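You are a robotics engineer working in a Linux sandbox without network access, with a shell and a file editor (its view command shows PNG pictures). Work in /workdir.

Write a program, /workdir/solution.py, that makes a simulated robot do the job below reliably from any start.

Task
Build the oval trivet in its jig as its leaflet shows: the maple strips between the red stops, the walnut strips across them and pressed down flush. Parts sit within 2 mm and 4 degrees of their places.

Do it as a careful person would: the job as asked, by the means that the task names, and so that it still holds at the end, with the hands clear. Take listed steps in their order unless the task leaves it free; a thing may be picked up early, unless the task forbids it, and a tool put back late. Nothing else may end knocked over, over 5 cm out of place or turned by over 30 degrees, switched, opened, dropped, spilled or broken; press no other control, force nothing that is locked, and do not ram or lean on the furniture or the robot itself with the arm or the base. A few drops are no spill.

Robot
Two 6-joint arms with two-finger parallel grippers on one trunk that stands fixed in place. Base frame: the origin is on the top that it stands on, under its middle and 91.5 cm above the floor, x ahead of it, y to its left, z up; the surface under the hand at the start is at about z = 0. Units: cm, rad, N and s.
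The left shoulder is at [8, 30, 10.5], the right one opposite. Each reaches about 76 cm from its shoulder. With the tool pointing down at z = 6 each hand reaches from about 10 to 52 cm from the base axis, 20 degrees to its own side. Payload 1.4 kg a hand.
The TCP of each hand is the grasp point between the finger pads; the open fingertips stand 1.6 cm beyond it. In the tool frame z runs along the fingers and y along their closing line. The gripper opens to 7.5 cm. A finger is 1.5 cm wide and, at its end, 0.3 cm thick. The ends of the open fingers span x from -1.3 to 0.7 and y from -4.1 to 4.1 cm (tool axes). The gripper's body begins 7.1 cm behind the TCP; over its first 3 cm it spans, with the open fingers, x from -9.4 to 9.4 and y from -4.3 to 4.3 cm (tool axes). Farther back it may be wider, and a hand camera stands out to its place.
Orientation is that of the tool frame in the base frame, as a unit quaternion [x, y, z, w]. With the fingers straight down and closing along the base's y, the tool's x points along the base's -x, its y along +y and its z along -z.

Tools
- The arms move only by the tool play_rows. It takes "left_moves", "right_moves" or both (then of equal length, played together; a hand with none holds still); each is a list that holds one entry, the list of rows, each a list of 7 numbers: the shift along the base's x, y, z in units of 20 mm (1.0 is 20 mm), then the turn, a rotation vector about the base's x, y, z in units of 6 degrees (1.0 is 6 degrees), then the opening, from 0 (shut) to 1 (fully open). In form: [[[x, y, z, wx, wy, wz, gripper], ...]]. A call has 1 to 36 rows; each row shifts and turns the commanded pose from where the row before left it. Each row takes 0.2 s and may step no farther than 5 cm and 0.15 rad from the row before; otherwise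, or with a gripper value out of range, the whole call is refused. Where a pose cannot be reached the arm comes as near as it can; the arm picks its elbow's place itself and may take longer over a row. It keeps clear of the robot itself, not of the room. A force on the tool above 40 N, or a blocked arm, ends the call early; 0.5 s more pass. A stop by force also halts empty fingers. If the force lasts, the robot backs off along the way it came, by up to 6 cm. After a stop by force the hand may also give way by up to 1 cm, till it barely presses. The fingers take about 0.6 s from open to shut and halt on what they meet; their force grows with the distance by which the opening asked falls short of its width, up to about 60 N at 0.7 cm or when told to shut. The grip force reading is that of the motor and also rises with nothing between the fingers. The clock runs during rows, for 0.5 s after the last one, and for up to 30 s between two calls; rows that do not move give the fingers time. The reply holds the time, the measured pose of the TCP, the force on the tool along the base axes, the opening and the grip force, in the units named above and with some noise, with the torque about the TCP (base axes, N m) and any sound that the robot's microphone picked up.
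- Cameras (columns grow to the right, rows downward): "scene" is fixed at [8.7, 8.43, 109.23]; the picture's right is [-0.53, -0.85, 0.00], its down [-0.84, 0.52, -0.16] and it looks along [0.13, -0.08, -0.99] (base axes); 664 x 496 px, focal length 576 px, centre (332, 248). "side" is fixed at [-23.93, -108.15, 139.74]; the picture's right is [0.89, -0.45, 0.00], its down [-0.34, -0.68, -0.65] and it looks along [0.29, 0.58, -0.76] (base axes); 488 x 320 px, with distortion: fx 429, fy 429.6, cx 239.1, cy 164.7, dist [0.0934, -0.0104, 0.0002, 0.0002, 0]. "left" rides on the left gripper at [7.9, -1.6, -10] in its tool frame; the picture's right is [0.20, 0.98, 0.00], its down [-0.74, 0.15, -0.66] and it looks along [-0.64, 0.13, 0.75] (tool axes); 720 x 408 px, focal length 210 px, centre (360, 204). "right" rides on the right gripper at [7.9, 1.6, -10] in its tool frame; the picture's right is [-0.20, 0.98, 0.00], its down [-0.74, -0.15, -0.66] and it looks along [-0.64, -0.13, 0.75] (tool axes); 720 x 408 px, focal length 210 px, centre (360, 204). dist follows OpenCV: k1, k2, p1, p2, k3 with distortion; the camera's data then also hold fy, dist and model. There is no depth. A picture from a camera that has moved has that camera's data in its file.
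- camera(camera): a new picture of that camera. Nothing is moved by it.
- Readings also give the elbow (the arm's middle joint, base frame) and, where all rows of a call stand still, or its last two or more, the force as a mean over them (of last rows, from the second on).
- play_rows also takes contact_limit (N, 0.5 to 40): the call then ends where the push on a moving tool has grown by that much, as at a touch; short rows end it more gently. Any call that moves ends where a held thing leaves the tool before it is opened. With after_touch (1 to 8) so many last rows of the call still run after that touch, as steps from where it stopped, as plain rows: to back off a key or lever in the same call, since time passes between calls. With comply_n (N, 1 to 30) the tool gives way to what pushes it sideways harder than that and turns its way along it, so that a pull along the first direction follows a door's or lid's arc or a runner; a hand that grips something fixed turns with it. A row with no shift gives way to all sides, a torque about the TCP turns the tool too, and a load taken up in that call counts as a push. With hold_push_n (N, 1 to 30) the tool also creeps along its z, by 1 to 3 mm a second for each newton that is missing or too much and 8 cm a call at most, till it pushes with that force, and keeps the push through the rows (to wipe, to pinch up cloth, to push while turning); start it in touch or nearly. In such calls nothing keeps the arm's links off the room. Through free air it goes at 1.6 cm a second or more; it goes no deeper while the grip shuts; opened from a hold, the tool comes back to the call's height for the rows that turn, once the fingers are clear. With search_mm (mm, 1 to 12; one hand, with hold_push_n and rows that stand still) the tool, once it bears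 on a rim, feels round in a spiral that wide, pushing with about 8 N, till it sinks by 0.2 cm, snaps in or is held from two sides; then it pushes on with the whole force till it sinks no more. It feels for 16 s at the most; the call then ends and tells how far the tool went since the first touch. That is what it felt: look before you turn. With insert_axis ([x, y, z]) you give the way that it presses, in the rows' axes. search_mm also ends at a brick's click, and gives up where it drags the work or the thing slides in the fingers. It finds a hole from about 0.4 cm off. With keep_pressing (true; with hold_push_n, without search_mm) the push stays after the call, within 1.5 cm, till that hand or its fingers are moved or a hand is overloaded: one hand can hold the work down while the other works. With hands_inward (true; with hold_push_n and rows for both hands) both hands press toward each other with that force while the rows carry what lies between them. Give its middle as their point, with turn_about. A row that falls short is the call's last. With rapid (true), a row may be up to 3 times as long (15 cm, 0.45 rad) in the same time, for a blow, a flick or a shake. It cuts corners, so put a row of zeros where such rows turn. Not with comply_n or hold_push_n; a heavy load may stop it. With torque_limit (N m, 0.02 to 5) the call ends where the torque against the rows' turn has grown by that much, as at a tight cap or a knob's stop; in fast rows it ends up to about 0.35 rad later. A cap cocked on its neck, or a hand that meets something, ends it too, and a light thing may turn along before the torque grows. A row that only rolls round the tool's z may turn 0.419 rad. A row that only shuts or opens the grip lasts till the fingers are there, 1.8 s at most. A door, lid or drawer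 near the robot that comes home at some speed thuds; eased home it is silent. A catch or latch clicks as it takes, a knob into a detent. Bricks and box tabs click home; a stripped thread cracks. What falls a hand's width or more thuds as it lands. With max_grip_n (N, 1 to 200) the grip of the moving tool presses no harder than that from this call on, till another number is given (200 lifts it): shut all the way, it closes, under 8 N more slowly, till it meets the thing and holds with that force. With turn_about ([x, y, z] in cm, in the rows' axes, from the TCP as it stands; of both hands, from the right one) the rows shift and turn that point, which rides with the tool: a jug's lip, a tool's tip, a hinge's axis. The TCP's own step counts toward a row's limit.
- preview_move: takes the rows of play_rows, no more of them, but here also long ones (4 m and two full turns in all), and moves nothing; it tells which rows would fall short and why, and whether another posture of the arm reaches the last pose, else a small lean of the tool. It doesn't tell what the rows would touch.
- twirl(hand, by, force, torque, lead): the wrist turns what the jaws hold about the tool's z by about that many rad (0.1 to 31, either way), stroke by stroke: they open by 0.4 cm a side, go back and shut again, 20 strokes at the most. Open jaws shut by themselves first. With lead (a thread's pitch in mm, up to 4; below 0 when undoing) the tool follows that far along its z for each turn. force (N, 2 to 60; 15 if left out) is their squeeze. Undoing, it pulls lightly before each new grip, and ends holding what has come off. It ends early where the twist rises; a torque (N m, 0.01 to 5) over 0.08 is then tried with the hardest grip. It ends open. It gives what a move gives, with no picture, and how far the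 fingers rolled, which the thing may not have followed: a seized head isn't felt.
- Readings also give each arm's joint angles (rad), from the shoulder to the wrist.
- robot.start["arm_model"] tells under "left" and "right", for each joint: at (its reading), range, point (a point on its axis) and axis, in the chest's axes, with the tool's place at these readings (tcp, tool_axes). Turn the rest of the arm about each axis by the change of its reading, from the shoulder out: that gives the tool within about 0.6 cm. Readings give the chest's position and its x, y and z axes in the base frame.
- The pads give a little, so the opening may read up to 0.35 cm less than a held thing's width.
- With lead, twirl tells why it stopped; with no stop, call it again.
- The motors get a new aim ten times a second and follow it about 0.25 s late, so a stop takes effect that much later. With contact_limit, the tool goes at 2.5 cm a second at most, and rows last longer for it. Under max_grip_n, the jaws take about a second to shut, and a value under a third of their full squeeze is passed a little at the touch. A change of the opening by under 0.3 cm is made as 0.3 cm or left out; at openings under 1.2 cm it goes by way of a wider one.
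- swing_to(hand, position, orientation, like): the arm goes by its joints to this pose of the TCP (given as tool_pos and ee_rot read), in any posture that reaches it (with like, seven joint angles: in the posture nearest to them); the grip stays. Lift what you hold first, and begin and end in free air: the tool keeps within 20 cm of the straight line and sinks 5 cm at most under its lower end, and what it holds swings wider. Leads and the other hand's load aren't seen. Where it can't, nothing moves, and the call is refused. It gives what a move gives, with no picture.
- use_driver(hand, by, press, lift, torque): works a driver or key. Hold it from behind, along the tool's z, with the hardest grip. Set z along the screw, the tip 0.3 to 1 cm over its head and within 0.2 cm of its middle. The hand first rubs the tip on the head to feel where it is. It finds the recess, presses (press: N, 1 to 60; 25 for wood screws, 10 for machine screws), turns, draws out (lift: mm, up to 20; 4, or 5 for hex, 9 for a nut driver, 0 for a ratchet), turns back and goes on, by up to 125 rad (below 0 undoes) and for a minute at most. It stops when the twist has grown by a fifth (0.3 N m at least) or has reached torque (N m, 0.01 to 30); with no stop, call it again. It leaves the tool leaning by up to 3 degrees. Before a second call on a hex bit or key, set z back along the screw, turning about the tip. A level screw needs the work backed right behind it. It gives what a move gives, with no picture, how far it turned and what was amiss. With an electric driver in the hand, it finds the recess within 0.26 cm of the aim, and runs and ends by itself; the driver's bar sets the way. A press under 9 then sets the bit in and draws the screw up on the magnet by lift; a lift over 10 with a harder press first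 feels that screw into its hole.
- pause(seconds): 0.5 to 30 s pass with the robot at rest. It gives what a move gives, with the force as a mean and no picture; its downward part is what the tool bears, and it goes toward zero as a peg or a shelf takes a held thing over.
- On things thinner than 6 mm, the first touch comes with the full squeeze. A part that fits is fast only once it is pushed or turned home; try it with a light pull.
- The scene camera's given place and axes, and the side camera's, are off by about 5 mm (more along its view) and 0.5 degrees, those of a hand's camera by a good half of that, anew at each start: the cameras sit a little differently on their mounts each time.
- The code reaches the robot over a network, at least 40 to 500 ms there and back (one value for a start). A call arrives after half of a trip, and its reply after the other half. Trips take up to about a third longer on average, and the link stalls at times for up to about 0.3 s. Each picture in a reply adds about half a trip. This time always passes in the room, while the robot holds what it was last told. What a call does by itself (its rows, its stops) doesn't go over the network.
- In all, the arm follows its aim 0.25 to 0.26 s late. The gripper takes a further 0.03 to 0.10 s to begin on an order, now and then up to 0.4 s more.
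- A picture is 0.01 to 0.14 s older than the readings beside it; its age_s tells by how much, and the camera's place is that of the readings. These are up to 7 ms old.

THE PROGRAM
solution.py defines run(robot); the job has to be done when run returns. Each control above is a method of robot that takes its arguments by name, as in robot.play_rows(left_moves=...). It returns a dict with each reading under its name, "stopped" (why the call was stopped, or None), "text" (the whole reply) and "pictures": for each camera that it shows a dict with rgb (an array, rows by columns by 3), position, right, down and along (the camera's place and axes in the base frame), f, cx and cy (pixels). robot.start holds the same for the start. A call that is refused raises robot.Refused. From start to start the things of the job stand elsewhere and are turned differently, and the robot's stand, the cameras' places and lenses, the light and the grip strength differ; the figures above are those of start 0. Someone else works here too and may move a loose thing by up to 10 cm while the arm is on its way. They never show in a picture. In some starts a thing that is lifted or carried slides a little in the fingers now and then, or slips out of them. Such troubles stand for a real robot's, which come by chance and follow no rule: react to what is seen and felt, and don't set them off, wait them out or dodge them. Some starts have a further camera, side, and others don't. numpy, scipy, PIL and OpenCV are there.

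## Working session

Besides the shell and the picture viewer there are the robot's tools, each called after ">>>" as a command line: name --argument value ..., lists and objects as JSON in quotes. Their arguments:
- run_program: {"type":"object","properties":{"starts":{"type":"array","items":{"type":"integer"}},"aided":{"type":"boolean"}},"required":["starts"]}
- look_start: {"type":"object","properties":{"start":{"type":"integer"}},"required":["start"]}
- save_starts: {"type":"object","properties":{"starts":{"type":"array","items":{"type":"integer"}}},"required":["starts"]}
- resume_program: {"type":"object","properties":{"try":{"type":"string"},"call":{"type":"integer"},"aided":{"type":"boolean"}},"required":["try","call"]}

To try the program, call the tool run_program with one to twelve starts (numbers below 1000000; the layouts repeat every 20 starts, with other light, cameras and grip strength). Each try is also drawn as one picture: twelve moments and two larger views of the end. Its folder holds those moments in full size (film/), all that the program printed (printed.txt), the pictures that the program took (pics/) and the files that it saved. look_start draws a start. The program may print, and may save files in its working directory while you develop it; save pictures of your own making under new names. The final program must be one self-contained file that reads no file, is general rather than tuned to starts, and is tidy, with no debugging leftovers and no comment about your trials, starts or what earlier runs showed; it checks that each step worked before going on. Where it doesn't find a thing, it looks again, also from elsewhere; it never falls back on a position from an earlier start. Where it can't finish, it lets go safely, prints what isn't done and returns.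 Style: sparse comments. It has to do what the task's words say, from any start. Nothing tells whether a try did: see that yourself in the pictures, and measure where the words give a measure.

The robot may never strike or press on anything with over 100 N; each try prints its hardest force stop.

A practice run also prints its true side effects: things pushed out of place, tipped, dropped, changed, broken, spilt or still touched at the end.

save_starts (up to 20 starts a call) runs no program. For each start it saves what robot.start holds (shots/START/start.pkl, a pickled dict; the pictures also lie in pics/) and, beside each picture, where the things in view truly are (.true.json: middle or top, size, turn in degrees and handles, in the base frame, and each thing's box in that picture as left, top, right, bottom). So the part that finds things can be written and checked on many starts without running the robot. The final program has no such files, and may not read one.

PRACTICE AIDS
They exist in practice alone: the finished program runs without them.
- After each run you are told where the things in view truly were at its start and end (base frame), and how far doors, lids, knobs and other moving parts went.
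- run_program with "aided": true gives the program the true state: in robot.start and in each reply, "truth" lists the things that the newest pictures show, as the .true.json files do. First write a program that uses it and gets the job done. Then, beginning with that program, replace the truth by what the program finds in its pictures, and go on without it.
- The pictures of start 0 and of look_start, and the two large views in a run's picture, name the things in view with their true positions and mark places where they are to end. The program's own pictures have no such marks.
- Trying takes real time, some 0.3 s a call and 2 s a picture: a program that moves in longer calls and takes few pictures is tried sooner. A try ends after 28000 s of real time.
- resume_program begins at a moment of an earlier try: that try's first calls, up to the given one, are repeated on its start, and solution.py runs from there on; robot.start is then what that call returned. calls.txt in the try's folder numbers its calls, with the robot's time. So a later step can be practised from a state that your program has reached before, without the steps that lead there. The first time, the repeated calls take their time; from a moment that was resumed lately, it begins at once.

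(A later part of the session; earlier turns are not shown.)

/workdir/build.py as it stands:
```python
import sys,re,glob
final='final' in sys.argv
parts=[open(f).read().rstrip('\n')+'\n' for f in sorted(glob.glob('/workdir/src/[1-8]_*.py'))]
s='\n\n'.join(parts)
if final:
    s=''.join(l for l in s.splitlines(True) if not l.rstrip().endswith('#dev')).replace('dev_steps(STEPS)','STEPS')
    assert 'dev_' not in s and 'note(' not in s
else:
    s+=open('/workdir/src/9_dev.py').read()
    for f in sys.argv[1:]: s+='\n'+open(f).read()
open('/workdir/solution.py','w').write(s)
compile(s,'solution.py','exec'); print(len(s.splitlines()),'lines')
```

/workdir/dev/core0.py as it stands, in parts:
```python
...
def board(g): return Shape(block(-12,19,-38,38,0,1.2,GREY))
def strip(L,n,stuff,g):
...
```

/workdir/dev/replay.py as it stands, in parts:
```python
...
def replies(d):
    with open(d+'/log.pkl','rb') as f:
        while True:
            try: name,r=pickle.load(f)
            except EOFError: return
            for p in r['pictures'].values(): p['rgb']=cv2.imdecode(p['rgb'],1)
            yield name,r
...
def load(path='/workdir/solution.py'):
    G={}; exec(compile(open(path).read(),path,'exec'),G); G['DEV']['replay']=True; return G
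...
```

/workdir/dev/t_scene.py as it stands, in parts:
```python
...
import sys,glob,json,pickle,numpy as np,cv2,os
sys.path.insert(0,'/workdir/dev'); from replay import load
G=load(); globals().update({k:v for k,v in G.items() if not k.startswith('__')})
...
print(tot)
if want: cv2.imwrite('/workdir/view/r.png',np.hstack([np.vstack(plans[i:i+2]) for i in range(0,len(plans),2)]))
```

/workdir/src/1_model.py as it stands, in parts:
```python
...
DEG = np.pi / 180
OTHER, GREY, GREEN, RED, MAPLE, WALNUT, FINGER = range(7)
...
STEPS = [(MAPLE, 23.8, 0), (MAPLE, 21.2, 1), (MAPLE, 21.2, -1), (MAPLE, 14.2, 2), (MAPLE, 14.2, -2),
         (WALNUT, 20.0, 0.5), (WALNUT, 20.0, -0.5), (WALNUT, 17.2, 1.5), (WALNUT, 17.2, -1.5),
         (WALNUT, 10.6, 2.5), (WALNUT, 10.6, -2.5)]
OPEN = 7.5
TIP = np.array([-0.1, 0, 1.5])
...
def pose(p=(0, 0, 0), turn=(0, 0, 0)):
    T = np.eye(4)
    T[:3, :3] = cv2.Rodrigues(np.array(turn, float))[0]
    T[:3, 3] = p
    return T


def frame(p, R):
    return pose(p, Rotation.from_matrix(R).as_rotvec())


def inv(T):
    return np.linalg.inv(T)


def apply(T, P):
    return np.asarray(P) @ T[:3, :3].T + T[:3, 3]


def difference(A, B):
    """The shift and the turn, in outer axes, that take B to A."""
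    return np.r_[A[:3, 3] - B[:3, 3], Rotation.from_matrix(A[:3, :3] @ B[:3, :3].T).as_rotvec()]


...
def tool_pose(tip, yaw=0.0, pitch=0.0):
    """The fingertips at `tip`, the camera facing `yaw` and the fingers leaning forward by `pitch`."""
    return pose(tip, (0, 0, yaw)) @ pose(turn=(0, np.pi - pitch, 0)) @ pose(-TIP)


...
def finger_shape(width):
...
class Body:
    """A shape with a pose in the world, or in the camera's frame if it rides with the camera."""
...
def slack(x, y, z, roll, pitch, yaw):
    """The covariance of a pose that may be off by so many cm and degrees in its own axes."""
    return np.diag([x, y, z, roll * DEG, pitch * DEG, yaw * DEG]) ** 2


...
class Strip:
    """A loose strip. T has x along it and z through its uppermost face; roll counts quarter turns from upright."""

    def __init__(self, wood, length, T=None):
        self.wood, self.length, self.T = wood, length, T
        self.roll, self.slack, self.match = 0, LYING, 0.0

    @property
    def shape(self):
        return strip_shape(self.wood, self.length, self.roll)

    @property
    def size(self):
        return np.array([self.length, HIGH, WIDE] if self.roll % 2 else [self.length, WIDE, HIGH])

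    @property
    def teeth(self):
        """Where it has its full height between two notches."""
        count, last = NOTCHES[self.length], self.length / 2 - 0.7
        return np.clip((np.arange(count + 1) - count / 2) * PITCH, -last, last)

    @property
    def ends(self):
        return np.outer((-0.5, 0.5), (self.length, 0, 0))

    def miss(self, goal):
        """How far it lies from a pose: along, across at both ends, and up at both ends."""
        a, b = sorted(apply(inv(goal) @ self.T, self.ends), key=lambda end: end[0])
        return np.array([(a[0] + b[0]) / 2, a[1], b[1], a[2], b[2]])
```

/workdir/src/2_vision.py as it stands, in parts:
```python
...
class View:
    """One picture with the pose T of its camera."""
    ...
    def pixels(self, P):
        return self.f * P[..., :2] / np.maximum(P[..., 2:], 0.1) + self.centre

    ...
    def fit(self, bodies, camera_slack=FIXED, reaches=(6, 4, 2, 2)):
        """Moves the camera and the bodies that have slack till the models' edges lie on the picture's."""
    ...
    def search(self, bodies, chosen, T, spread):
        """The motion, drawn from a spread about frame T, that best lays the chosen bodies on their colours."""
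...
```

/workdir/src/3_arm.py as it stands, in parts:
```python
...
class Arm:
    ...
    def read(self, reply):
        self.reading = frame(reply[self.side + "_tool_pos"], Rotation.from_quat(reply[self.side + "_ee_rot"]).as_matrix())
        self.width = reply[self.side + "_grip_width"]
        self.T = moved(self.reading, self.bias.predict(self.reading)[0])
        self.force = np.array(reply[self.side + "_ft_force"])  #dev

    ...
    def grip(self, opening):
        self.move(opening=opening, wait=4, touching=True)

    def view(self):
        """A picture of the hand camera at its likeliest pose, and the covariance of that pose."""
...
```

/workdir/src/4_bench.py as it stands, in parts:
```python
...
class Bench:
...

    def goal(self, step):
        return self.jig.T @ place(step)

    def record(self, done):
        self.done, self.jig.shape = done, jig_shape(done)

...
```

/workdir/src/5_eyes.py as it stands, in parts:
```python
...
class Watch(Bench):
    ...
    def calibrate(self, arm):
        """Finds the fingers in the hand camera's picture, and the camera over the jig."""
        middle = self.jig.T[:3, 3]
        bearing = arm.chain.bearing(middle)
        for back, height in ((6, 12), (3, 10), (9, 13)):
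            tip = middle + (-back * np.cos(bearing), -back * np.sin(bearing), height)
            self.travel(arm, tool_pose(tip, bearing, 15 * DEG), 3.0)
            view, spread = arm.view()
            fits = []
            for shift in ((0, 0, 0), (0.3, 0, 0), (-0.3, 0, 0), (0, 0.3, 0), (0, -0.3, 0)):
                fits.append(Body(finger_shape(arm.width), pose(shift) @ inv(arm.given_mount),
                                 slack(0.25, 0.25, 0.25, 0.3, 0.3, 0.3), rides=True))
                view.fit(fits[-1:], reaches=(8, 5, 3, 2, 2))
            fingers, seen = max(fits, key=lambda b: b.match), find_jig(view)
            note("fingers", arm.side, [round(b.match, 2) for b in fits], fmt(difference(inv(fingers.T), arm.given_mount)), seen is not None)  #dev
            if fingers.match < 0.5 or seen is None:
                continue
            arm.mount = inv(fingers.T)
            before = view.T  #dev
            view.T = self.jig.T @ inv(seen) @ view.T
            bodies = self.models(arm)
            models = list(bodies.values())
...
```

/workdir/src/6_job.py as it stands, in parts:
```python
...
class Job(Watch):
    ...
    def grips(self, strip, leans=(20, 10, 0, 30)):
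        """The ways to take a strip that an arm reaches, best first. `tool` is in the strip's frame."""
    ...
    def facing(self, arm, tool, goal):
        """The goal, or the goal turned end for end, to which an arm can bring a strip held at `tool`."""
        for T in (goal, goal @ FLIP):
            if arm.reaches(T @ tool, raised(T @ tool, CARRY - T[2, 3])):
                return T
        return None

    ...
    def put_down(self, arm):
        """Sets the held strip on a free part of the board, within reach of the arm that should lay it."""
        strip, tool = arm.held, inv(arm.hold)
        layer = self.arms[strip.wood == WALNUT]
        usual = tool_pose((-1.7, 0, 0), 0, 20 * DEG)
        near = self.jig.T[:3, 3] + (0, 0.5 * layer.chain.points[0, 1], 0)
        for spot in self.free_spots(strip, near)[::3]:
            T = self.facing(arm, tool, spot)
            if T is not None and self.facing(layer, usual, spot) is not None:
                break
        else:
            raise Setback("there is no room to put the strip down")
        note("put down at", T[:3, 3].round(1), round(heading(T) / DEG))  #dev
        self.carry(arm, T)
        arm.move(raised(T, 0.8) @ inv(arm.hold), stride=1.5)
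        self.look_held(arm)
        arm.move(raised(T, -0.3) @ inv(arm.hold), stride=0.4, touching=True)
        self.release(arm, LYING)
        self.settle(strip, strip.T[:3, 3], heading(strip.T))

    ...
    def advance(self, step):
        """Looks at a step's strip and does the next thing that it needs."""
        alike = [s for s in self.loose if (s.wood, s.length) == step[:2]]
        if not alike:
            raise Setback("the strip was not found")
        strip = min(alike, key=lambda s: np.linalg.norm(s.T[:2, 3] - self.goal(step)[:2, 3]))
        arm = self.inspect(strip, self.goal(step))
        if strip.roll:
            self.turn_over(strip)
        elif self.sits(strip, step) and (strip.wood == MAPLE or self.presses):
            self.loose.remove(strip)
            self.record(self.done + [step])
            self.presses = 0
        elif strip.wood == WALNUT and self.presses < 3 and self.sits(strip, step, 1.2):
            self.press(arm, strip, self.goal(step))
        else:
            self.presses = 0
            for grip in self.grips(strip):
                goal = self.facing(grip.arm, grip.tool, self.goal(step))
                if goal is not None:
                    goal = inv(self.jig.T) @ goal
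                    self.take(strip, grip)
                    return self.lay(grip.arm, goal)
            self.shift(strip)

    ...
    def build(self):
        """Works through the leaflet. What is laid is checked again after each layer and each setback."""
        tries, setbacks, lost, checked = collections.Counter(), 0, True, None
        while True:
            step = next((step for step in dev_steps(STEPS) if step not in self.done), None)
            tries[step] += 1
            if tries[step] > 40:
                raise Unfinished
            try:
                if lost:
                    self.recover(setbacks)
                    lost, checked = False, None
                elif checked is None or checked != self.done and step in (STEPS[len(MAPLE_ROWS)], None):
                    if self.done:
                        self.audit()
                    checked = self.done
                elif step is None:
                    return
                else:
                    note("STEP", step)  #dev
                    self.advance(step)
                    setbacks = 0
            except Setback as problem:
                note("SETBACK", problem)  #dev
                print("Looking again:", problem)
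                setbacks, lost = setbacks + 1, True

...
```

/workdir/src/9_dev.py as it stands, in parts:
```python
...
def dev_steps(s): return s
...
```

```bash
cd /workdir && python3 - <<'E'
import sys; sys.path.insert(0,'/workdir/dev')
from replay import *
import numpy as np
ims=[]
for n,(name,r) in enumerate(replies('/workdir/runs/013_start5')):
    if n in (256,278,280,336): ims.append(next(iter(r['pictures'].values()))['rgb'][40:230,230:490,::-1])
    if n>336: break
im=np.vstack([np.hstack(ims[:2]),np.hstack(ims[2:])]); im=((im/255)**.7*255).astype('u1')
cv2.imwrite('/workdir/view/r.png',cv2.resize(im,None,fx=3,fy=3,interpolation=cv2.INTER_CUBIC))
E
sed -n 312,322p runs/013_start5/log.txt | cut -c1-220
```

```text
252     look r [0.06 0.02 -0.01 | -0.0 -0.2 -0.0] sd 0.28 0.82 10:0.94/127 board:0.84/210 jig:0.75/295 fingers:0.35/113
252   rolls 0:0.94/129/0.90=0.00 1:0.51/136/0.78=-0.92 2:0.55/133/0.86=-0.63 3:0.25/135/0.82=-1.12
252   sits? [ -4.11 -34.53 -34.55  -1.4   -1.4 ] 0.94 TRUE [-0.  -3.4  0. ] yaw 0.0 tilt 0
252   sits? [ -4.11 -34.53 -34.55  -1.4   -1.4 ] 0.94 TRUE [-0.  -3.4  0. ] yaw 0.0 tilt 0
252 take right [-5.21 0.00 0.03 | 0.0 -20.0 0.0] [1. 1.]
254     look r [-0.00 0.08 -0.05 | 0.2 -0.1 0.2] sd 0.34 0.8 10:0.80/74 board:0.80/573 jig:0.80/1169 fingers:0.64/112
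254   take error 2.2 [0.18 0.12 0.01 | 0.3 0.6 0.5] 0.8
256     look r [0.04 -0.02 0.00 | 0.0 -0.1 -0.1] sd 0.19 0.79 10:0.62/81 board:0.83/528 jig:0.79/915 fingers:0.61/112
256   take error 0 [0.02 0.02 0.10 | 0.4 0.1 0.1] 0.62
257   width 1.12 lag [0.01 -0.02 0.00 | 0.1 0.1 -0.1]
259     look r [0.12 -0.04 -0.08 | -0.1 0.1 -0.1] sd 0.41 0.78 H10:0.77/35 board:0.78/415 jig:0.78/1652 fingers:0.55/116 hold [-0.03 0.00 -0.00 | 0.0 0.0 0.0]
```

View /workdir/view/r.png

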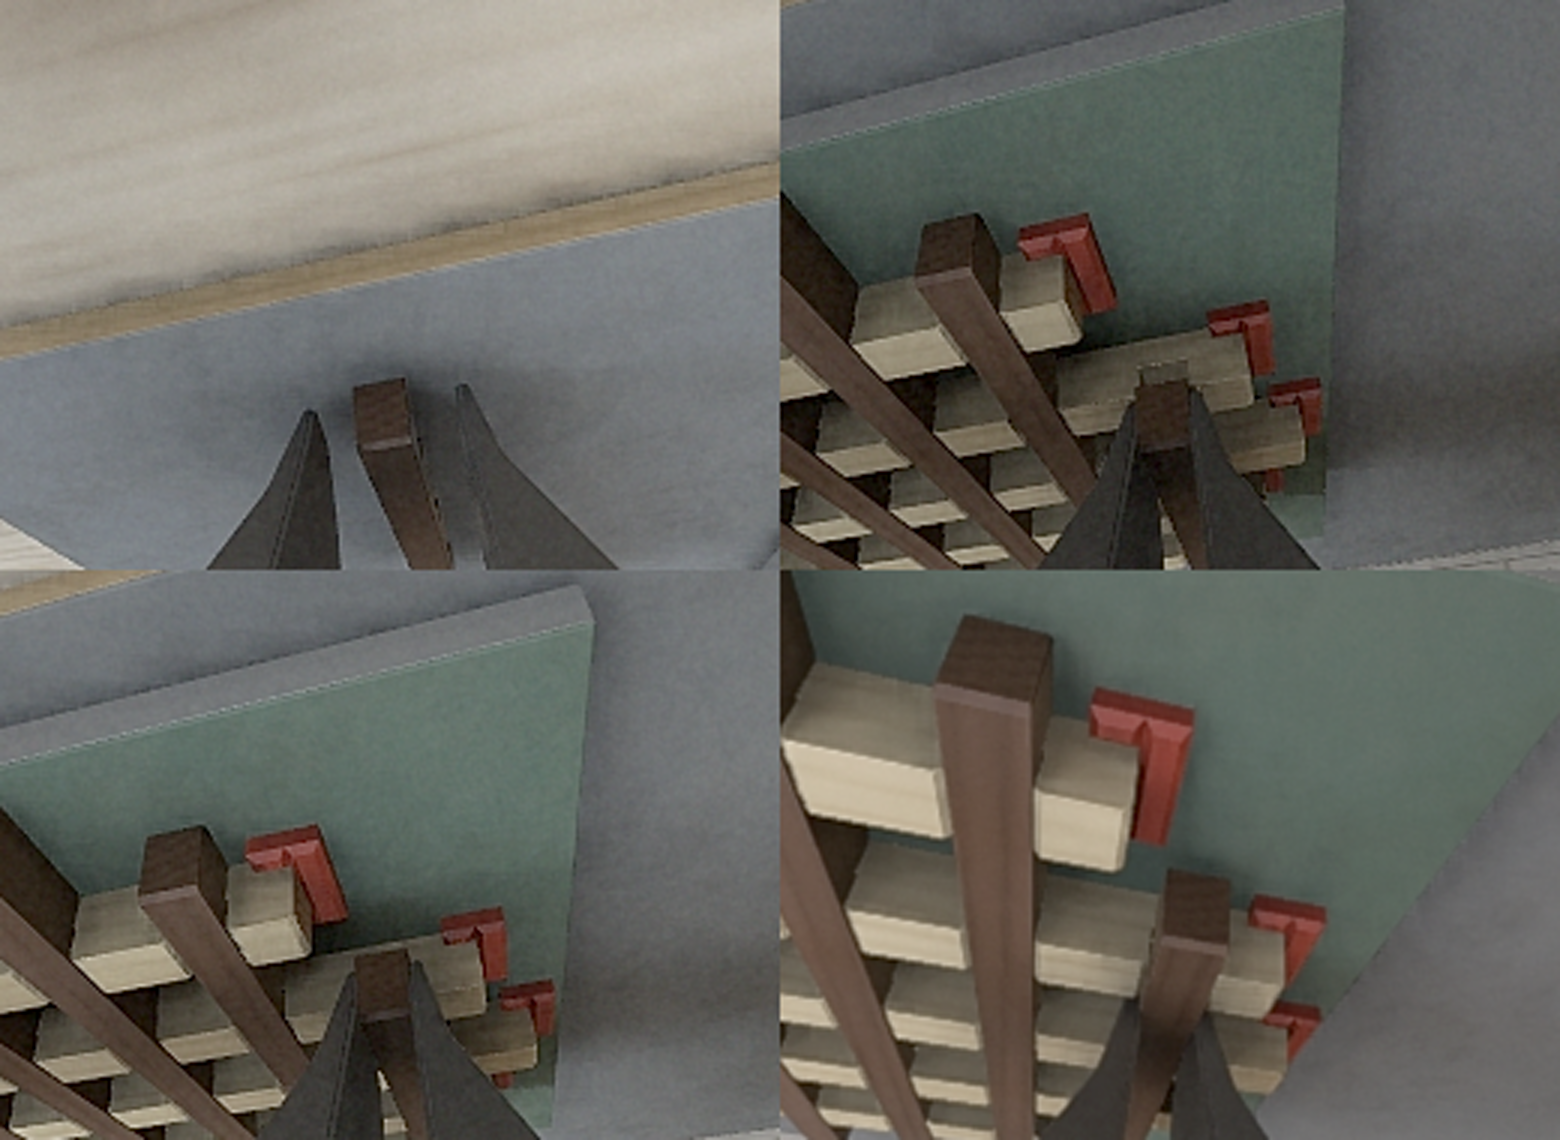

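```bash
cd /workdir && for d in runs/012_* runs/013_*; do echo "== $d"; grep -E "^ *[0-9]+ fingers" $d/log.txt | cut -c1-120; awk '/ look [lr] /{arm=$3} /pressed lag/{printf "%s %s F%s; ", arm, $6, $NF} END{print ""}' $d/log.txt;  grep -E " take " $d/log.txt | grep -v error | awk '{printf "%s %s%s; ", substr($3,1,1),$4,$9} END{print ""}'; done; python3 - <<'E'
import cv2,numpy as np
ims=[cv2.imread(f'/workdir/runs/013_start5/ov/{n}_right.jpg')[100:360,380:700] for n in ('256','280')]
cv2.imwrite('/workdir/view/r.png',cv2.resize(np.hstack(ims),None,fx=2.5,fy=2.5,interpolation=cv2.INTER_CUBIC))
E
```

```text
== runs/012_start0
  7 fingers left [0.7, 0.71, 0.67, 0.67, 0.68] [0.09 0.04 -0.02 | -0.0 0.0 -0.0] True
118 fingers right [0.74, 0.7, 0.71, 0.67, 0.71] [-0.03 0.06 -0.07 | -0.0 0.0 0.0] True
r -0.76 F]; r -0.79 F22.4]; r -0.77 F19.7]; r -0.73 F23.1]; r -0.76 F14.4]; r -0.58 F22.1]; 
l [-0.61-20.0; l [-0.61-20.0; l [-0.61-20.0; l [-0.61-20.0; l [-0.61-20.0; r [-2.31-20.0; r [-2.31-20.0; r [-2.31-20.0; r [-2.31-20.0; r [1.600.0; r [-2.31-20.0; 
== runs/012_start12
  7 fingers left [0.76, 0.76, 0.76, 0.7, 0.76] [-0.02 0.16 -0.16 | 0.0 -0.0 -0.0] True
122 fingers right [0.87, 0.87, 0.85, 0.84, 0.81] [0.06 0.08 0.02 | 0.0 -0.0 -0.0] True
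r -0.67 F12.3]; r -0.67 F14.5]; r -0.59 F7.9]; r -0.63 F15.2]; r -0.68 F12.7]; r -0.67 F15.9]; 
l [-0.61-20.0; l [-0.61-20.0; l [-0.61-20.0; l [-0.61-20.0; l [-0.61-20.0; r [-2.31-20.0; r [-1.800.0; l [5.81-0.0; r [-2.31-20.0; r [-2.31-20.0; r [-2.31-20.0; r [1.09-20.0; r [-2.31-20.0; 
== runs/013_start1
  7 fingers left [0.75, 0.76, 0.75, 0.74, 0.77] [-0.10 -0.19 -0.09 | 0.0 -0.0 -0.0] True
 54 fingers right [0.78, 0.77, 0.81, 0.78, 0.78] [-0.19 -0.12 -0.07 | -0.1 -0.0 0.0] True
r -0.50 F9.7]; r -0.48 F8.9]; r -0.50 F10.4]; r -0.48 F12.9]; r -0.44 F]; r -0.44 F]; 
l [-0.61-20.0; l [-0.61-20.0; l [-3.500.0; r [4.11-0.0; l [3.700.0; r [-3.91-20.0; l [-0.61-20.0; l [-0.61-20.0; l [-0.61-20.0; r [-2.31-20.0; r [-1.800.0; l [5.81-0.0; r [-2.31-20.0; r [-2.31-20.0; r [1.600.0; l [-5.61-20.0; r [2.51-0.0; r [-2.31-20.0; r [1.600.0; r [-2.31-20.0; 
== runs/013_start11
  7 fingers left [0.86, 0.84, 0.85, 0.84, 0.79] [0.12 0.00 0.07 | 0.0 -0.0 -0.0] True
133 fingers right [0.79, 0.8, 0.79, 0.81, 0.77] [-0.14 -0.12 -0.03 | -0.0 0.0 0.0] True
r -0.62 F15.1]; r -0.66 F16.1]; r -0.61 F15.1]; r -0.63 F20.4]; r -0.57 F8.1]; r -0.60 F21.7]; 
l [-0.61-20.0; l [-0.61-20.0; l [-0.61-20.0; l [-0.61-20.0; l [-0.61-20.0; l [-0.61-20.0; r [-2.31-20.0; r [-2.31-20.0; r [-2.31-20.0; r [-2.31-20.0; r [1.600.0; r [-2.31-20.0; 
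== runs/013_start3
  7 fingers left [0.79, 0.78, 0.78, 0.77, 0.81] [0.20 0.03 -0.01 | 0.0 -0.0 -0.0] True
121 fingers right [0.86, 0.88, 0.86, 0.86, 0.86] [-0.03 0.02 -0.04 | 0.0 0.0 -0.0] True
r -0.40 F13.4]; r -0.62 F19.5]; r -0.61 F14.2]; r -0.65 F19.7]; r -0.56 F11.6]; r -0.56 F21.7]; 
l [-0.61-20.0; l [-0.61-20.0; l [-0.61-20.0; l [-0.61-20.0; l [-0.61-20.0; r [-2.31-20.0; r [-2.31-20.0; r [-2.31-20.0; r [-2.31-20.0; r [1.600.0; r [-2.31-20.0; 
== runs/013_start5
  7 fingers left [0.77, 0.79, 0.75, 0.76, 0.29] [0.42 0.01 0.16 | -0.0 -0.0 -0.0] True
139 fingers right [0.66, 0.6, 0.64, 0.58, 0.66] [0.02 0.11 -0.10 | -0.0 -0.0 0.0] True
r -1.05 F15.3]; r -1.03 F]; r -1.04 F13.6]; r -1.05 F20.3]; r -1.10 F10.1]; r -1.01 F22.1]; 
l [-0.61-20.0; l [-0.61-20.0; l [-0.61-20.0; l [-0.36-10.0; l [-0.61-20.0; r [-2.31-20.0; r [-2.31-20.0; r [-2.31-20.0; r [-2.31-20.0; r [-2.31-20.0; r [-5.21-20.0; l [-2.31-20.0; r [-2.31-20.0; 
```

View /workdir/view/r.png

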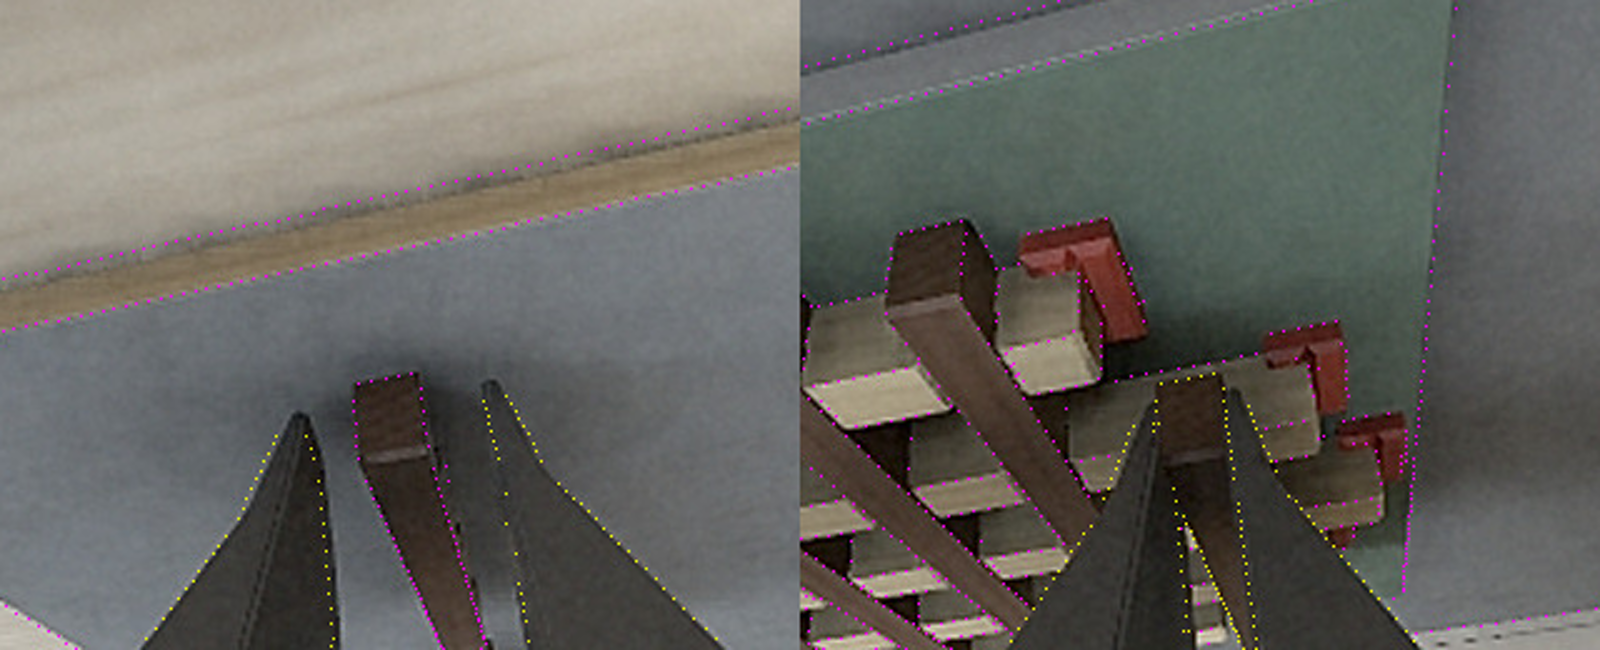

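```bash
cd /workdir && cat > dev/t_fing.py <<'E'
import sys,re,pickle,os,numpy as np,cv2
sys.path.insert(0,'/workdir/dev'); from replay import load,replies
G=load(); globals().update({k:v for k,v in G.items() if not k.startswith('__')})
RUNS=['012_start0','012_start12','013_start1','013_start11','013_start3','013_start5']
def gather():
    out={}
    for d in RUNS:
        log=open(f'/workdir/runs/{d}/log.txt').read()
        used=np.array(re.search(r'fingers right \[.*?\] \[(.*?) \|',log)[1].split(),float)
        lag=np.median([float(x) for x in re.findall(r'pressed lag \[\S+ \S+ (\S+)',log)])
        pics=[]
        for n,(name,r) in enumerate(replies('/workdir/runs/'+d)):
            if name=='start':
                rd=frame(r['right_tool_pos'],Rotation.from_quat(r['right_ee_rot']).as_matrix()); gm=inv(rd)@View(r['pictures']['right']).T
            if 'right_grip_width' in r: w=r['right_grip_width']
            if 'right' in r['pictures'] and not 0.5<w<2: pics.append((n,w,r['pictures']['right']))
        out[d]=(used,lag,gm,pics)
    return out
if __name__=='__main__':
    D=gather(); pickle.dump(D,open('/workdir/sets/fing.pkl','wb'))
    up=np.array([-np.sin(20*DEG),0,-np.cos(20*DEG)])
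    for d,(used,lag,gm,pics) in D.items():
        res={}
        for n,w,p in pics:
            v=View(p,270); b=Body(finger_shape(w),inv(gm),slack(.25,.25,.25,.3,.3,.3),rides=True); v.fit([b],reaches=(8,5,3,2,2))
            if b.match>.5: res.setdefault(0 if w<1 else 3 if w<5 else 7,[]).append(difference(inv(b.T),gm)[:3])
        print(d,'lag',lag,'truth-z of mount',round(-lag-.65+used@up,2),*[f"| w{k} n{len(x)} {np.median(x,0).round(2)} z {np.median(x@up):.2f}±{np.std(x@up):.2f}" for k,x in sorted((k,np.array(x)) for k,x in res.items())])
E
python3 dev/t_fing.py
```

```text
012_start0 lag -0.76 truth-z of mount 0.19 | w0 n6 [0.06 0.08 0.05] z -0.06±0.00 | w3 n12 [-0.04  0.05 -0.07] z 0.08±0.01 | w7 n20 [-0.02  0.06 -0.12] z 0.12±0.01
012_start12 lag -0.67 truth-z of mount -0.02 | w0 n6 [0.17 0.1  0.13] z -0.18±0.02 | w3 n17 [ 0.06  0.09 -0.01] z -0.02±0.01 | w7 n21 [ 0.05  0.09 -0.02] z -0.00±0.01
013_start1 lag -0.48 truth-z of mount -0.04 | w0 n6 [ 0.04 -0.1   0.01] z -0.03±0.00 | w3 n23 [-0.2  -0.14 -0.04] z 0.10±0.01 | w7 n24 [-0.31 -0.16  0.09] z 0.03±0.04
013_start11 lag -0.615 truth-z of mount 0.04 | w0 n6 [ 0.05 -0.08  0.02] z -0.03±0.00 | w3 n17 [-0.12 -0.11 -0.08] z 0.12±0.01 | w7 n20 [-0.19 -0.13 -0.01] z 0.07±0.01
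013_start3 lag -0.585 truth-z of mount -0.02 | w0 n6 [0.1  0.06 0.08] z -0.11±0.00 | w3 n13 [-0.03  0.03 -0.05] z 0.05±0.01 | w7 n29 [-0.09  0.01  0.  ] z 0.03±0.01
013_start5 lag -1.045 truth-z of mount 0.48 | w0 n6 [0.03 0.1  0.04] z -0.05±0.00 | w3 n7 [-0.    0.1  -0.03] z 0.02±0.02 | w7 n11 [ 0.06  0.16 -0.04] z 0.02±0.01
```

```bash
cd /workdir && cat > view/fing.py <<'E'
import sys,re,pickle,os,numpy as np,cv2
sys.path.insert(0,'/workdir/dev'); from replay import load,replies
G=load(); globals().update({k:v for k,v in G.items() if not k.startswith('__')})
D=pickle.load(open('/workdir/sets/fing.pkl','rb')); ims=[]; Z=4
for d,(used,lag,gm,pics) in D.items():
    n,w,p=[x for x in pics if 2<x[1]<4][2]
    v=View(p,270); b=Body(finger_shape(w),inv(gm),slack(.25,.25,.25,.3,.3,.3),rides=True); v.fit([b],reaches=(8,5,3,2,2))
    im=cv2.resize(((p['rgb'][...,::-1]/255)**.65*255).astype('u1'),None,fx=Z,fy=Z,interpolation=cv2.INTER_CUBIC)
    for P in apply(b.T,b.shape.start):
        u=(v.pixels(P)+.5)*Z-.5; cv2.circle(im,(int(u[0]),int(u[1])),2,(0,255,255),-1)
    im=im[145*Z:260*Z,295*Z:430*Z].copy(); cv2.putText(im,f'{d} {w} {b.match:.2f}',(4,16),0,.55,(0,255,255),1); ims.append(im)
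cv2.imwrite('/workdir/view/r.png',np.vstack([np.hstack(ims[:3]),np.hstack(ims[3:])]))
E
python3 view/fing.py; python3 - <<'E'
import pickle
for n in (0,5,25,645):
    s=pickle.load(open(f'/workdir/shots/{n}/start.pkl','rb')); print(n,s['right_tool_pos'],s['right_grip_width'],s['arm_model']['right']['tcp'],{k:v for k,v in s['pictures']['right'].items() if k!='rgb'})
E
```

```text
0 [39.99, -29.75, 13.06] 7.5 [39.99, -29.75, 2.57] {'position': array([ 32.05, -28.14,  23.  ]), 'right': array([0.2075, 0.9782, 0.0065]), 'down': array([ 0.7314, -0.1596,  0.663 ]), 'along': array([ 0.6496, -0.1329, -0.7486]), 'f': 209.6, 'cx': 360.0, 'cy': 204.0, 'age_s': 0.106}
5 [39.82, -29.78, 13.08] 7.5 [39.83, -29.77, 2.6] {'position': array([ 31.93, -28.17,  23.07]), 'right': array([0.2104, 0.9776, 0.005 ]), 'down': array([ 0.7345, -0.1615,  0.6592]), 'along': array([ 0.6452, -0.135 , -0.7519]), 'f': 209.6, 'cx': 360.0, 'cy': 204.0, 'age_s': 0.014}
25 [39.84, -29.75, 13.1] 7.51 [39.83, -29.77, 2.6] {'position': array([ 31.93, -28.14,  23.06]), 'right': array([0.2088, 0.9779, 0.0041]), 'down': array([ 0.735 , -0.1597,  0.6589]), 'along': array([ 0.6451, -0.1345, -0.7522]), 'f': 209.6, 'cx': 360.0, 'cy': 204.0, 'age_s': 0.049}
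645 [39.88, -29.78, 13.09] 7.51 [39.88, -29.77, 2.6] {'position': array([ 31.95, -28.12,  23.05]), 'right': array([0.2098, 0.9777, 0.0036]), 'down': array([ 0.7355, -0.1603,  0.6584]), 'along': array([ 0.6443, -0.1354, -0.7527]), 'f': 209.6, 'cx': 360.0, 'cy': 204.0, 'age_s': 0.026}
```

View /workdir/view/r.png

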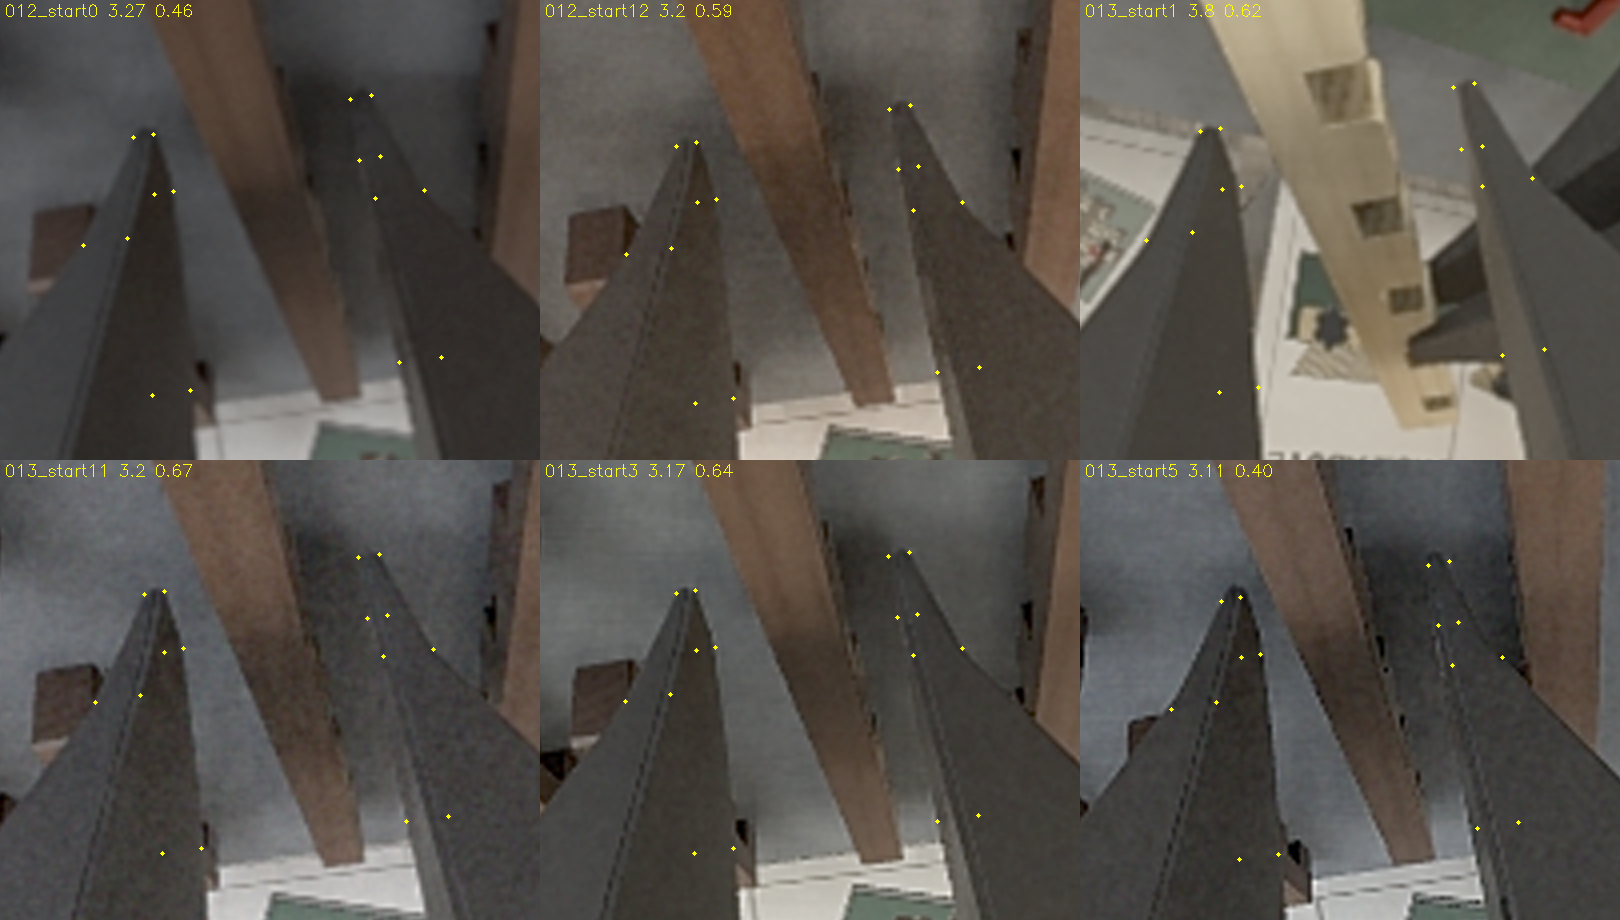

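```bash
cd /workdir && cat > dev/t_fing2.py <<'E'
import sys,re,pickle,os,numpy as np,cv2
sys.path.insert(0,'/workdir/dev'); from replay import load,replies
G=load(); globals().update({k:v for k,v in G.items() if not k.startswith('__')})
D=pickle.load(open('/workdir/sets/fing.pkl','rb'))
up=np.array([-np.sin(20*DEG),0,-np.cos(20*DEG)])
for sl,rot in ((.25,.3),(1,.3),(3,.3),(3,1)):
  print('slack',sl,rot)
  for d,(used,lag,gm,pics) in D.items():
    res={}
    for n,w,p in pics[:14]:
        if w<1: continue
        v=View(p,270); b=Body(finger_shape(w),inv(gm),slack(sl,sl,sl,rot,rot,rot),rides=True); v.fit([b],reaches=(8,5,3,2,2)); v.fit([b],reaches=(4,3,2,2))
        if b.match>.45: res.setdefault(3 if w<5 else 7,[]).append(np.r_[-(apply(gm@b.T,TIP)-TIP),b.match])
    print(' ',d,'truth',round(-lag-.65+used@up,2),*[f"| w{k} n{len(x)} {np.median(x,0).round(2)} z {np.median(x[:,:3]@up):.2f}±{np.std(x[:,:3]@up):.2f}" for k,x in sorted((k,np.array(x)) for k,x in res.items())])
E
python3 dev/t_fing2.py
```

```text
slack 0.25 0.3
  012_start0 truth 0.19 | w3 n5 [-0.02  0.05 -0.09  0.57] z 0.10±0.01 | w7 n7 [-0.    0.07 -0.18  0.73] z 0.17±0.01
  012_start12 truth -0.02 | w3 n7 [ 0.07  0.09 -0.02  0.79] z -0.01±0.02 | w7 n6 [ 0.05  0.09 -0.03  0.84] z 0.01±0.01
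  013_start1 truth -0.04 | w3 n7 [-0.23 -0.14  0.02  0.65] z 0.06±0.03 | w7 n5 [-0.36 -0.17  0.2   0.82] z -0.07±0.02
  013_start11 truth 0.04 | w3 n8 [-0.13 -0.11 -0.08  0.81] z 0.12±0.02 | w7 n5 [-0.19 -0.14  0.01  0.8 ] z 0.06±0.02
  013_start3 truth -0.02 | w3 n3 [-0.05  0.03 -0.04  0.69] z 0.06±0.01 | w7 n10 [-0.09  0.01  0.    0.87] z 0.03±0.01
  013_start5 truth 0.48 | w3 n5 [-0.01  0.04 -0.07  0.51] z 0.06±0.05 | w7 n5 [ 0.08  0.18 -0.08  0.55] z 0.05±0.01
slack 1 0.3
  012_start0 truth 0.19 | w3 n5 [ 0.1   0.09 -0.36  0.58] z 0.31±0.03 | w7 n7 [ 0.01  0.07 -0.23  0.75] z 0.22±0.01
  012_start12 truth -0.02 | w3 n7 [ 0.12  0.11 -0.13  0.8 ] z 0.08±0.04 | w7 n6 [ 0.06  0.1  -0.04  0.84] z 0.02±0.01
  013_start1 truth -0.04 | w3 n7 [-0.3  -0.16  0.17  0.68] z -0.06±0.04 | w7 n6 [-0.37 -0.17  0.27  0.83] z -0.12±0.01
  013_start11 truth 0.04 | w3 n8 [-0.13 -0.11 -0.08  0.81] z 0.12±0.04 | w7 n5 [-0.2  -0.14  0.02  0.8 ] z 0.05±0.02
  013_start3 truth -0.02 | w3 n3 [-0.04  0.03 -0.06  0.69] z 0.07±0.04 | w7 n10 [-0.09  0.01  0.01  0.87] z 0.02±0.01
  013_start5 truth 0.48 | w3 n6 [ 0.4   0.17 -0.85  0.59] z 0.66±0.17 | w7 n7 [ 0.31  0.16 -0.76  0.7 ] z 0.61±0.02
slack 3 0.3
  012_start0 truth 0.19 | w3 n5 [ 0.1   0.09 -0.37  0.57] z 0.31±0.04 | w7 n7 [ 0.01  0.07 -0.23  0.74] z 0.22±0.01
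  012_start12 truth -0.02 | w3 n7 [ 0.14  0.11 -0.16  0.8 ] z 0.10±0.05 | w7 n6 [ 0.06  0.1  -0.04  0.84] z 0.02±0.01
  013_start1 truth -0.04 | w3 n7 [-0.3  -0.16  0.18  0.68] z -0.06±0.04 | w7 n6 [-0.38 -0.17  0.27  0.83] z -0.12±0.01
  013_start11 truth 0.04 | w3 n8 [-0.13 -0.11 -0.09  0.81] z 0.12±0.05 | w7 n5 [-0.2  -0.14  0.02  0.8 ] z 0.05±0.02
  013_start3 truth -0.02 | w3 n3 [-0.04  0.03 -0.06  0.69] z 0.07±0.04 | w7 n10 [-0.09  0.01  0.01  0.87] z 0.02±0.01
  013_start5 truth 0.48 | w3 n6 [ 0.43  0.18 -0.92  0.57] z 0.71±0.17 | w7 n7 [ 0.31  0.16 -0.76  0.7 ] z 0.61±0.02
slack 3 1
  012_start0 truth 0.19 | w3 n5 [ 0.12  0.09 -0.39  0.59] z 0.33±0.04 | w7 n7 [ 0.    0.06 -0.23  0.76] z 0.21±0.01
  012_start12 truth -0.02 | w3 n7 [ 0.15  0.12 -0.18  0.8 ] z 0.12±0.05 | w7 n6 [ 0.05  0.09 -0.04  0.84] z 0.02±0.01
  013_start1 truth -0.04 | w3 n7 [-0.29 -0.16  0.14  0.69] z -0.03±0.05 | w7 n6 [-0.38 -0.17  0.26  0.82] z -0.12±0.01
  013_start11 truth 0.04 | w3 n8 [-0.13 -0.1  -0.09  0.81] z 0.13±0.05 | w7 n5 [-0.19 -0.14  0.02  0.8 ] z 0.05±0.02
  013_start3 truth -0.02 | w3 n3 [-0.04  0.03 -0.06  0.69] z 0.07±0.08 | w7 n10 [-0.09  0.01  0.01  0.86] z 0.02±0.01
  013_start5 truth 0.48 | w3 n6 [ 0.4   0.16 -0.86  0.61] z 0.68±0.06 | w7 n7 [ 0.3   0.14 -0.74  0.75] z 0.60±0.02
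```

```bash
cd /workdir && python3 - <<'E'
def sub(p,a,b):
    s=open(p).read(); assert s.count(a)==1,(p,a,s.count(a)); open(p,'w').write(s.replace(a,b))
sub('src/5_eyes.py','''tool_pose(tip, bearing, 15 * DEG), 3.0)''','''tool_pose(tip, bearing, 15 * DEG), OPEN)''')
sub('src/5_eyes.py','''            for shift in ((0, 0, 0), (0.3, 0, 0), (-0.3, 0, 0), (0, 0.3, 0), (0, -0.3, 0)):
                fits.append(Body(finger_shape(arm.width), pose(shift) @ inv(arm.given_mount),
                                 slack(0.25, 0.25, 0.25, 0.3, 0.3, 0.3), rides=True))
                view.fit(fits[-1:], reaches=(8, 5, 3, 2, 2))
''','''            for shift in np.vstack([np.zeros(3), np.eye(3), -np.eye(3)]) * (0.3, 0.3, 0.6):
                T = pose(shift) @ inv(arm.given_mount)
                fits.append(Body(finger_shape(arm.width), T, slack(1, 1, 1, 0.3, 0.3, 0.3), rides=True))
                view.fit(fits[-1:], reaches=(8, 5, 3, 3, 4, 3, 2, 2))
''')
sub('src/6_job.py','''        layer = self.arms[strip.wood == WALNUT]
        usual = tool_pose((-1.7, 0, 0), 0, 20 * DEG)
''','''        usual = tool_pose((-1.7, 0, 0), 0, 20 * DEG)
        arms = self.arms if strip.wood == MAPLE else self.arms[::-1]
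        layer = max(arms, key=lambda arm: self.facing(arm, usual, self.goal(self.step)) is not None)
''')
sub('src/6_job.py','''                if goal is not None:
                    goal = inv''','''                if goal is not None and abs(apply(grip.tool, TIP)[0]) < strip.length / 2 - 1:
                    goal = inv''')
sub('src/6_job.py','''            step = next((step for step in dev_steps(STEPS) if step not in self.done), None)
''','''            step = self.step
''')
sub('src/4_bench.py','''    def goal(self, step):''','''    @property
    def step(self):
        """The first step of the leaflet that isn't done."""
        return next((step for step in dev_steps(STEPS) if step not in self.done), None)

    def goal(self, step):''')
E
python3 build.py; cat > dev/t_reach.py <<'E'
import sys,glob,json,pickle,numpy as np
sys.path.insert(0,'/workdir/dev'); from replay import load
G=load(); globals().update({k:v for k,v in G.items() if not k.startswith('__')})
class R:
    def __init__(s,st): s.start=st
KIT={(MAPLE,23.8):[(3.5,17.2)],(MAPLE,21.2):[(4.5,21.6),(3.5,34.8)],(MAPLE,14.2):[(-3.7,26),(8.5,30.4)],(WALNUT,20.0):[(5,-21.6),(3.5,-34.8)],(WALNUT,17.2):[(1.5,-17.2),(6.5,-30.4)],(WALNUT,10.6):[(-4,-26),(10.5,-26)]}
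st=pickle.load(open('/workdir/shots/0/start.pkl','rb'))
for jig in ((27.5,-5),(32.5,-10),(27.5,-10),(32.5,5),(32.5,0),(32.5,-5),(27.5,10),(37.5,0),(22.5,0)):
  for dx in (0,):
    job=Job(R(st)); job.jig.T=job.board.T=pose((jig[0]+dx,jig[1],0))
    for (w,L),ps in KIT.items():
        for p in ps: job.loose.append(Strip(w,L,job.jig.T@pose((*p,2.1))))
    out=[]
    for step in STEPS:
        s=min([s for s in job.loose if (s.wood,s.length)==step[:2]],key=lambda s:np.linalg.norm(s.T[:2,3]-job.goal(step)[:2,3]))
        txt='SHIFT'
        for g in job.grips(s):
            if job.facing(g.arm,g.tool,job.goal(step)) is not None and abs(apply(g.tool,TIP)[0])<s.length/2-1:
                txt=f"{g.arm.side[0]}{apply(g.tool,TIP)[0]:+.1f}/{np.arcsin(abs(g.tool[0,2]))/DEG:.0f}"; break
        usual=tool_pose((-1.7,0,0),0,20*DEG)
        out.append(txt+'('+''.join(a.side[0] for a in job.arms if job.facing(a,usual,job.goal(step)) is not None)+')')
        job.loose.remove(s); job.record(job.done+[step])
    print(jig,*out)
E
python3 dev/t_reach.py
```

```text
1490 lines
(27.5, -5) l-0.1/20(lr) l-0.1/20(lr) l-0.1/20(lr) l-0.1/20(lr) l-0.1/20(lr) r-1.8/20(lr) r-1.8/20(lr) r-1.8/20(lr) r-1.8/20(lr) r+1.6/0(lr) r-1.8/20(lr)
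(32.5, -10) l-0.1/20(lr) l-0.1/20(lr) l-0.1/20(lr) l-0.1/20(lr) l-0.1/20(lr) r-1.8/20(lr) r-1.8/20(lr) r-1.8/20(lr) r-1.8/20(r) r+1.6/20(lr) r-1.8/20(r)
(27.5, -10) l-0.1/20(lr) l-0.1/20(lr) l-0.1/20(lr) l-0.1/20(lr) l-0.1/20(lr) r-1.8/20(lr) r-1.8/20(lr) r-1.8/10(lr) r-1.8/20(lr) r+1.6/10(lr) r-1.8/20(r)
(32.5, 5) l-0.1/20(lr) l-0.1/20(lr) l-0.1/20(lr) l-0.1/10(lr) l-0.1/20(lr) r-1.8/20(lr) r-1.8/20(lr) r-1.8/20(lr) r-1.8/20(lr) r-1.8/20(lr) r-1.8/20(lr)
(32.5, 0) l-0.1/20(lr) l-0.1/20(lr) l-0.1/20(lr) l-0.1/20(lr) l-0.1/20(lr) r-1.8/20(lr) r-1.8/20(lr) r-1.8/20(lr) r-1.8/20(lr) r+1.6/20(lr) r-1.8/20(lr)
(32.5, -5) l-0.1/20(lr) l-0.1/20(lr) l-0.1/20(lr) l-0.1/20(lr) l-0.1/20(lr) r-1.8/20(lr) r-1.8/20(lr) r-1.8/20(lr) r-1.8/20(lr) r+1.6/20(lr) r-1.8/20(lr)
(27.5, 10) l-0.1/20(lr) l-0.1/20(lr) l-0.1/20(lr) l+3.3/20(lr) l-0.1/20(lr) r-1.8/20(lr) r-1.8/20(lr) l-1.8/20(lr) r-1.8/20(lr) l-1.8/30(l) r-1.8/20(lr)
(37.5, 0) l-0.1/20(lr) l-0.1/20(lr) l-0.1/20(lr) l-0.1/20(lr) l-0.1/20(lr) r-1.8/20(lr) r-1.8/20(lr) r-1.8/20(lr) r-1.8/20(lr) r-1.8/20(lr) r-1.8/20(lr)
(22.5, 0) l-0.1/20(lr) l-0.1/20(lr) l+3.3/20(lr) SHIFT(lr) l-0.1/20(lr) r-1.8/20(lr) r-1.8/0(lr) r-1.8/20(lr) r-1.8/0(lr) SHIFT(lr) r-1.8/20(lr)
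```

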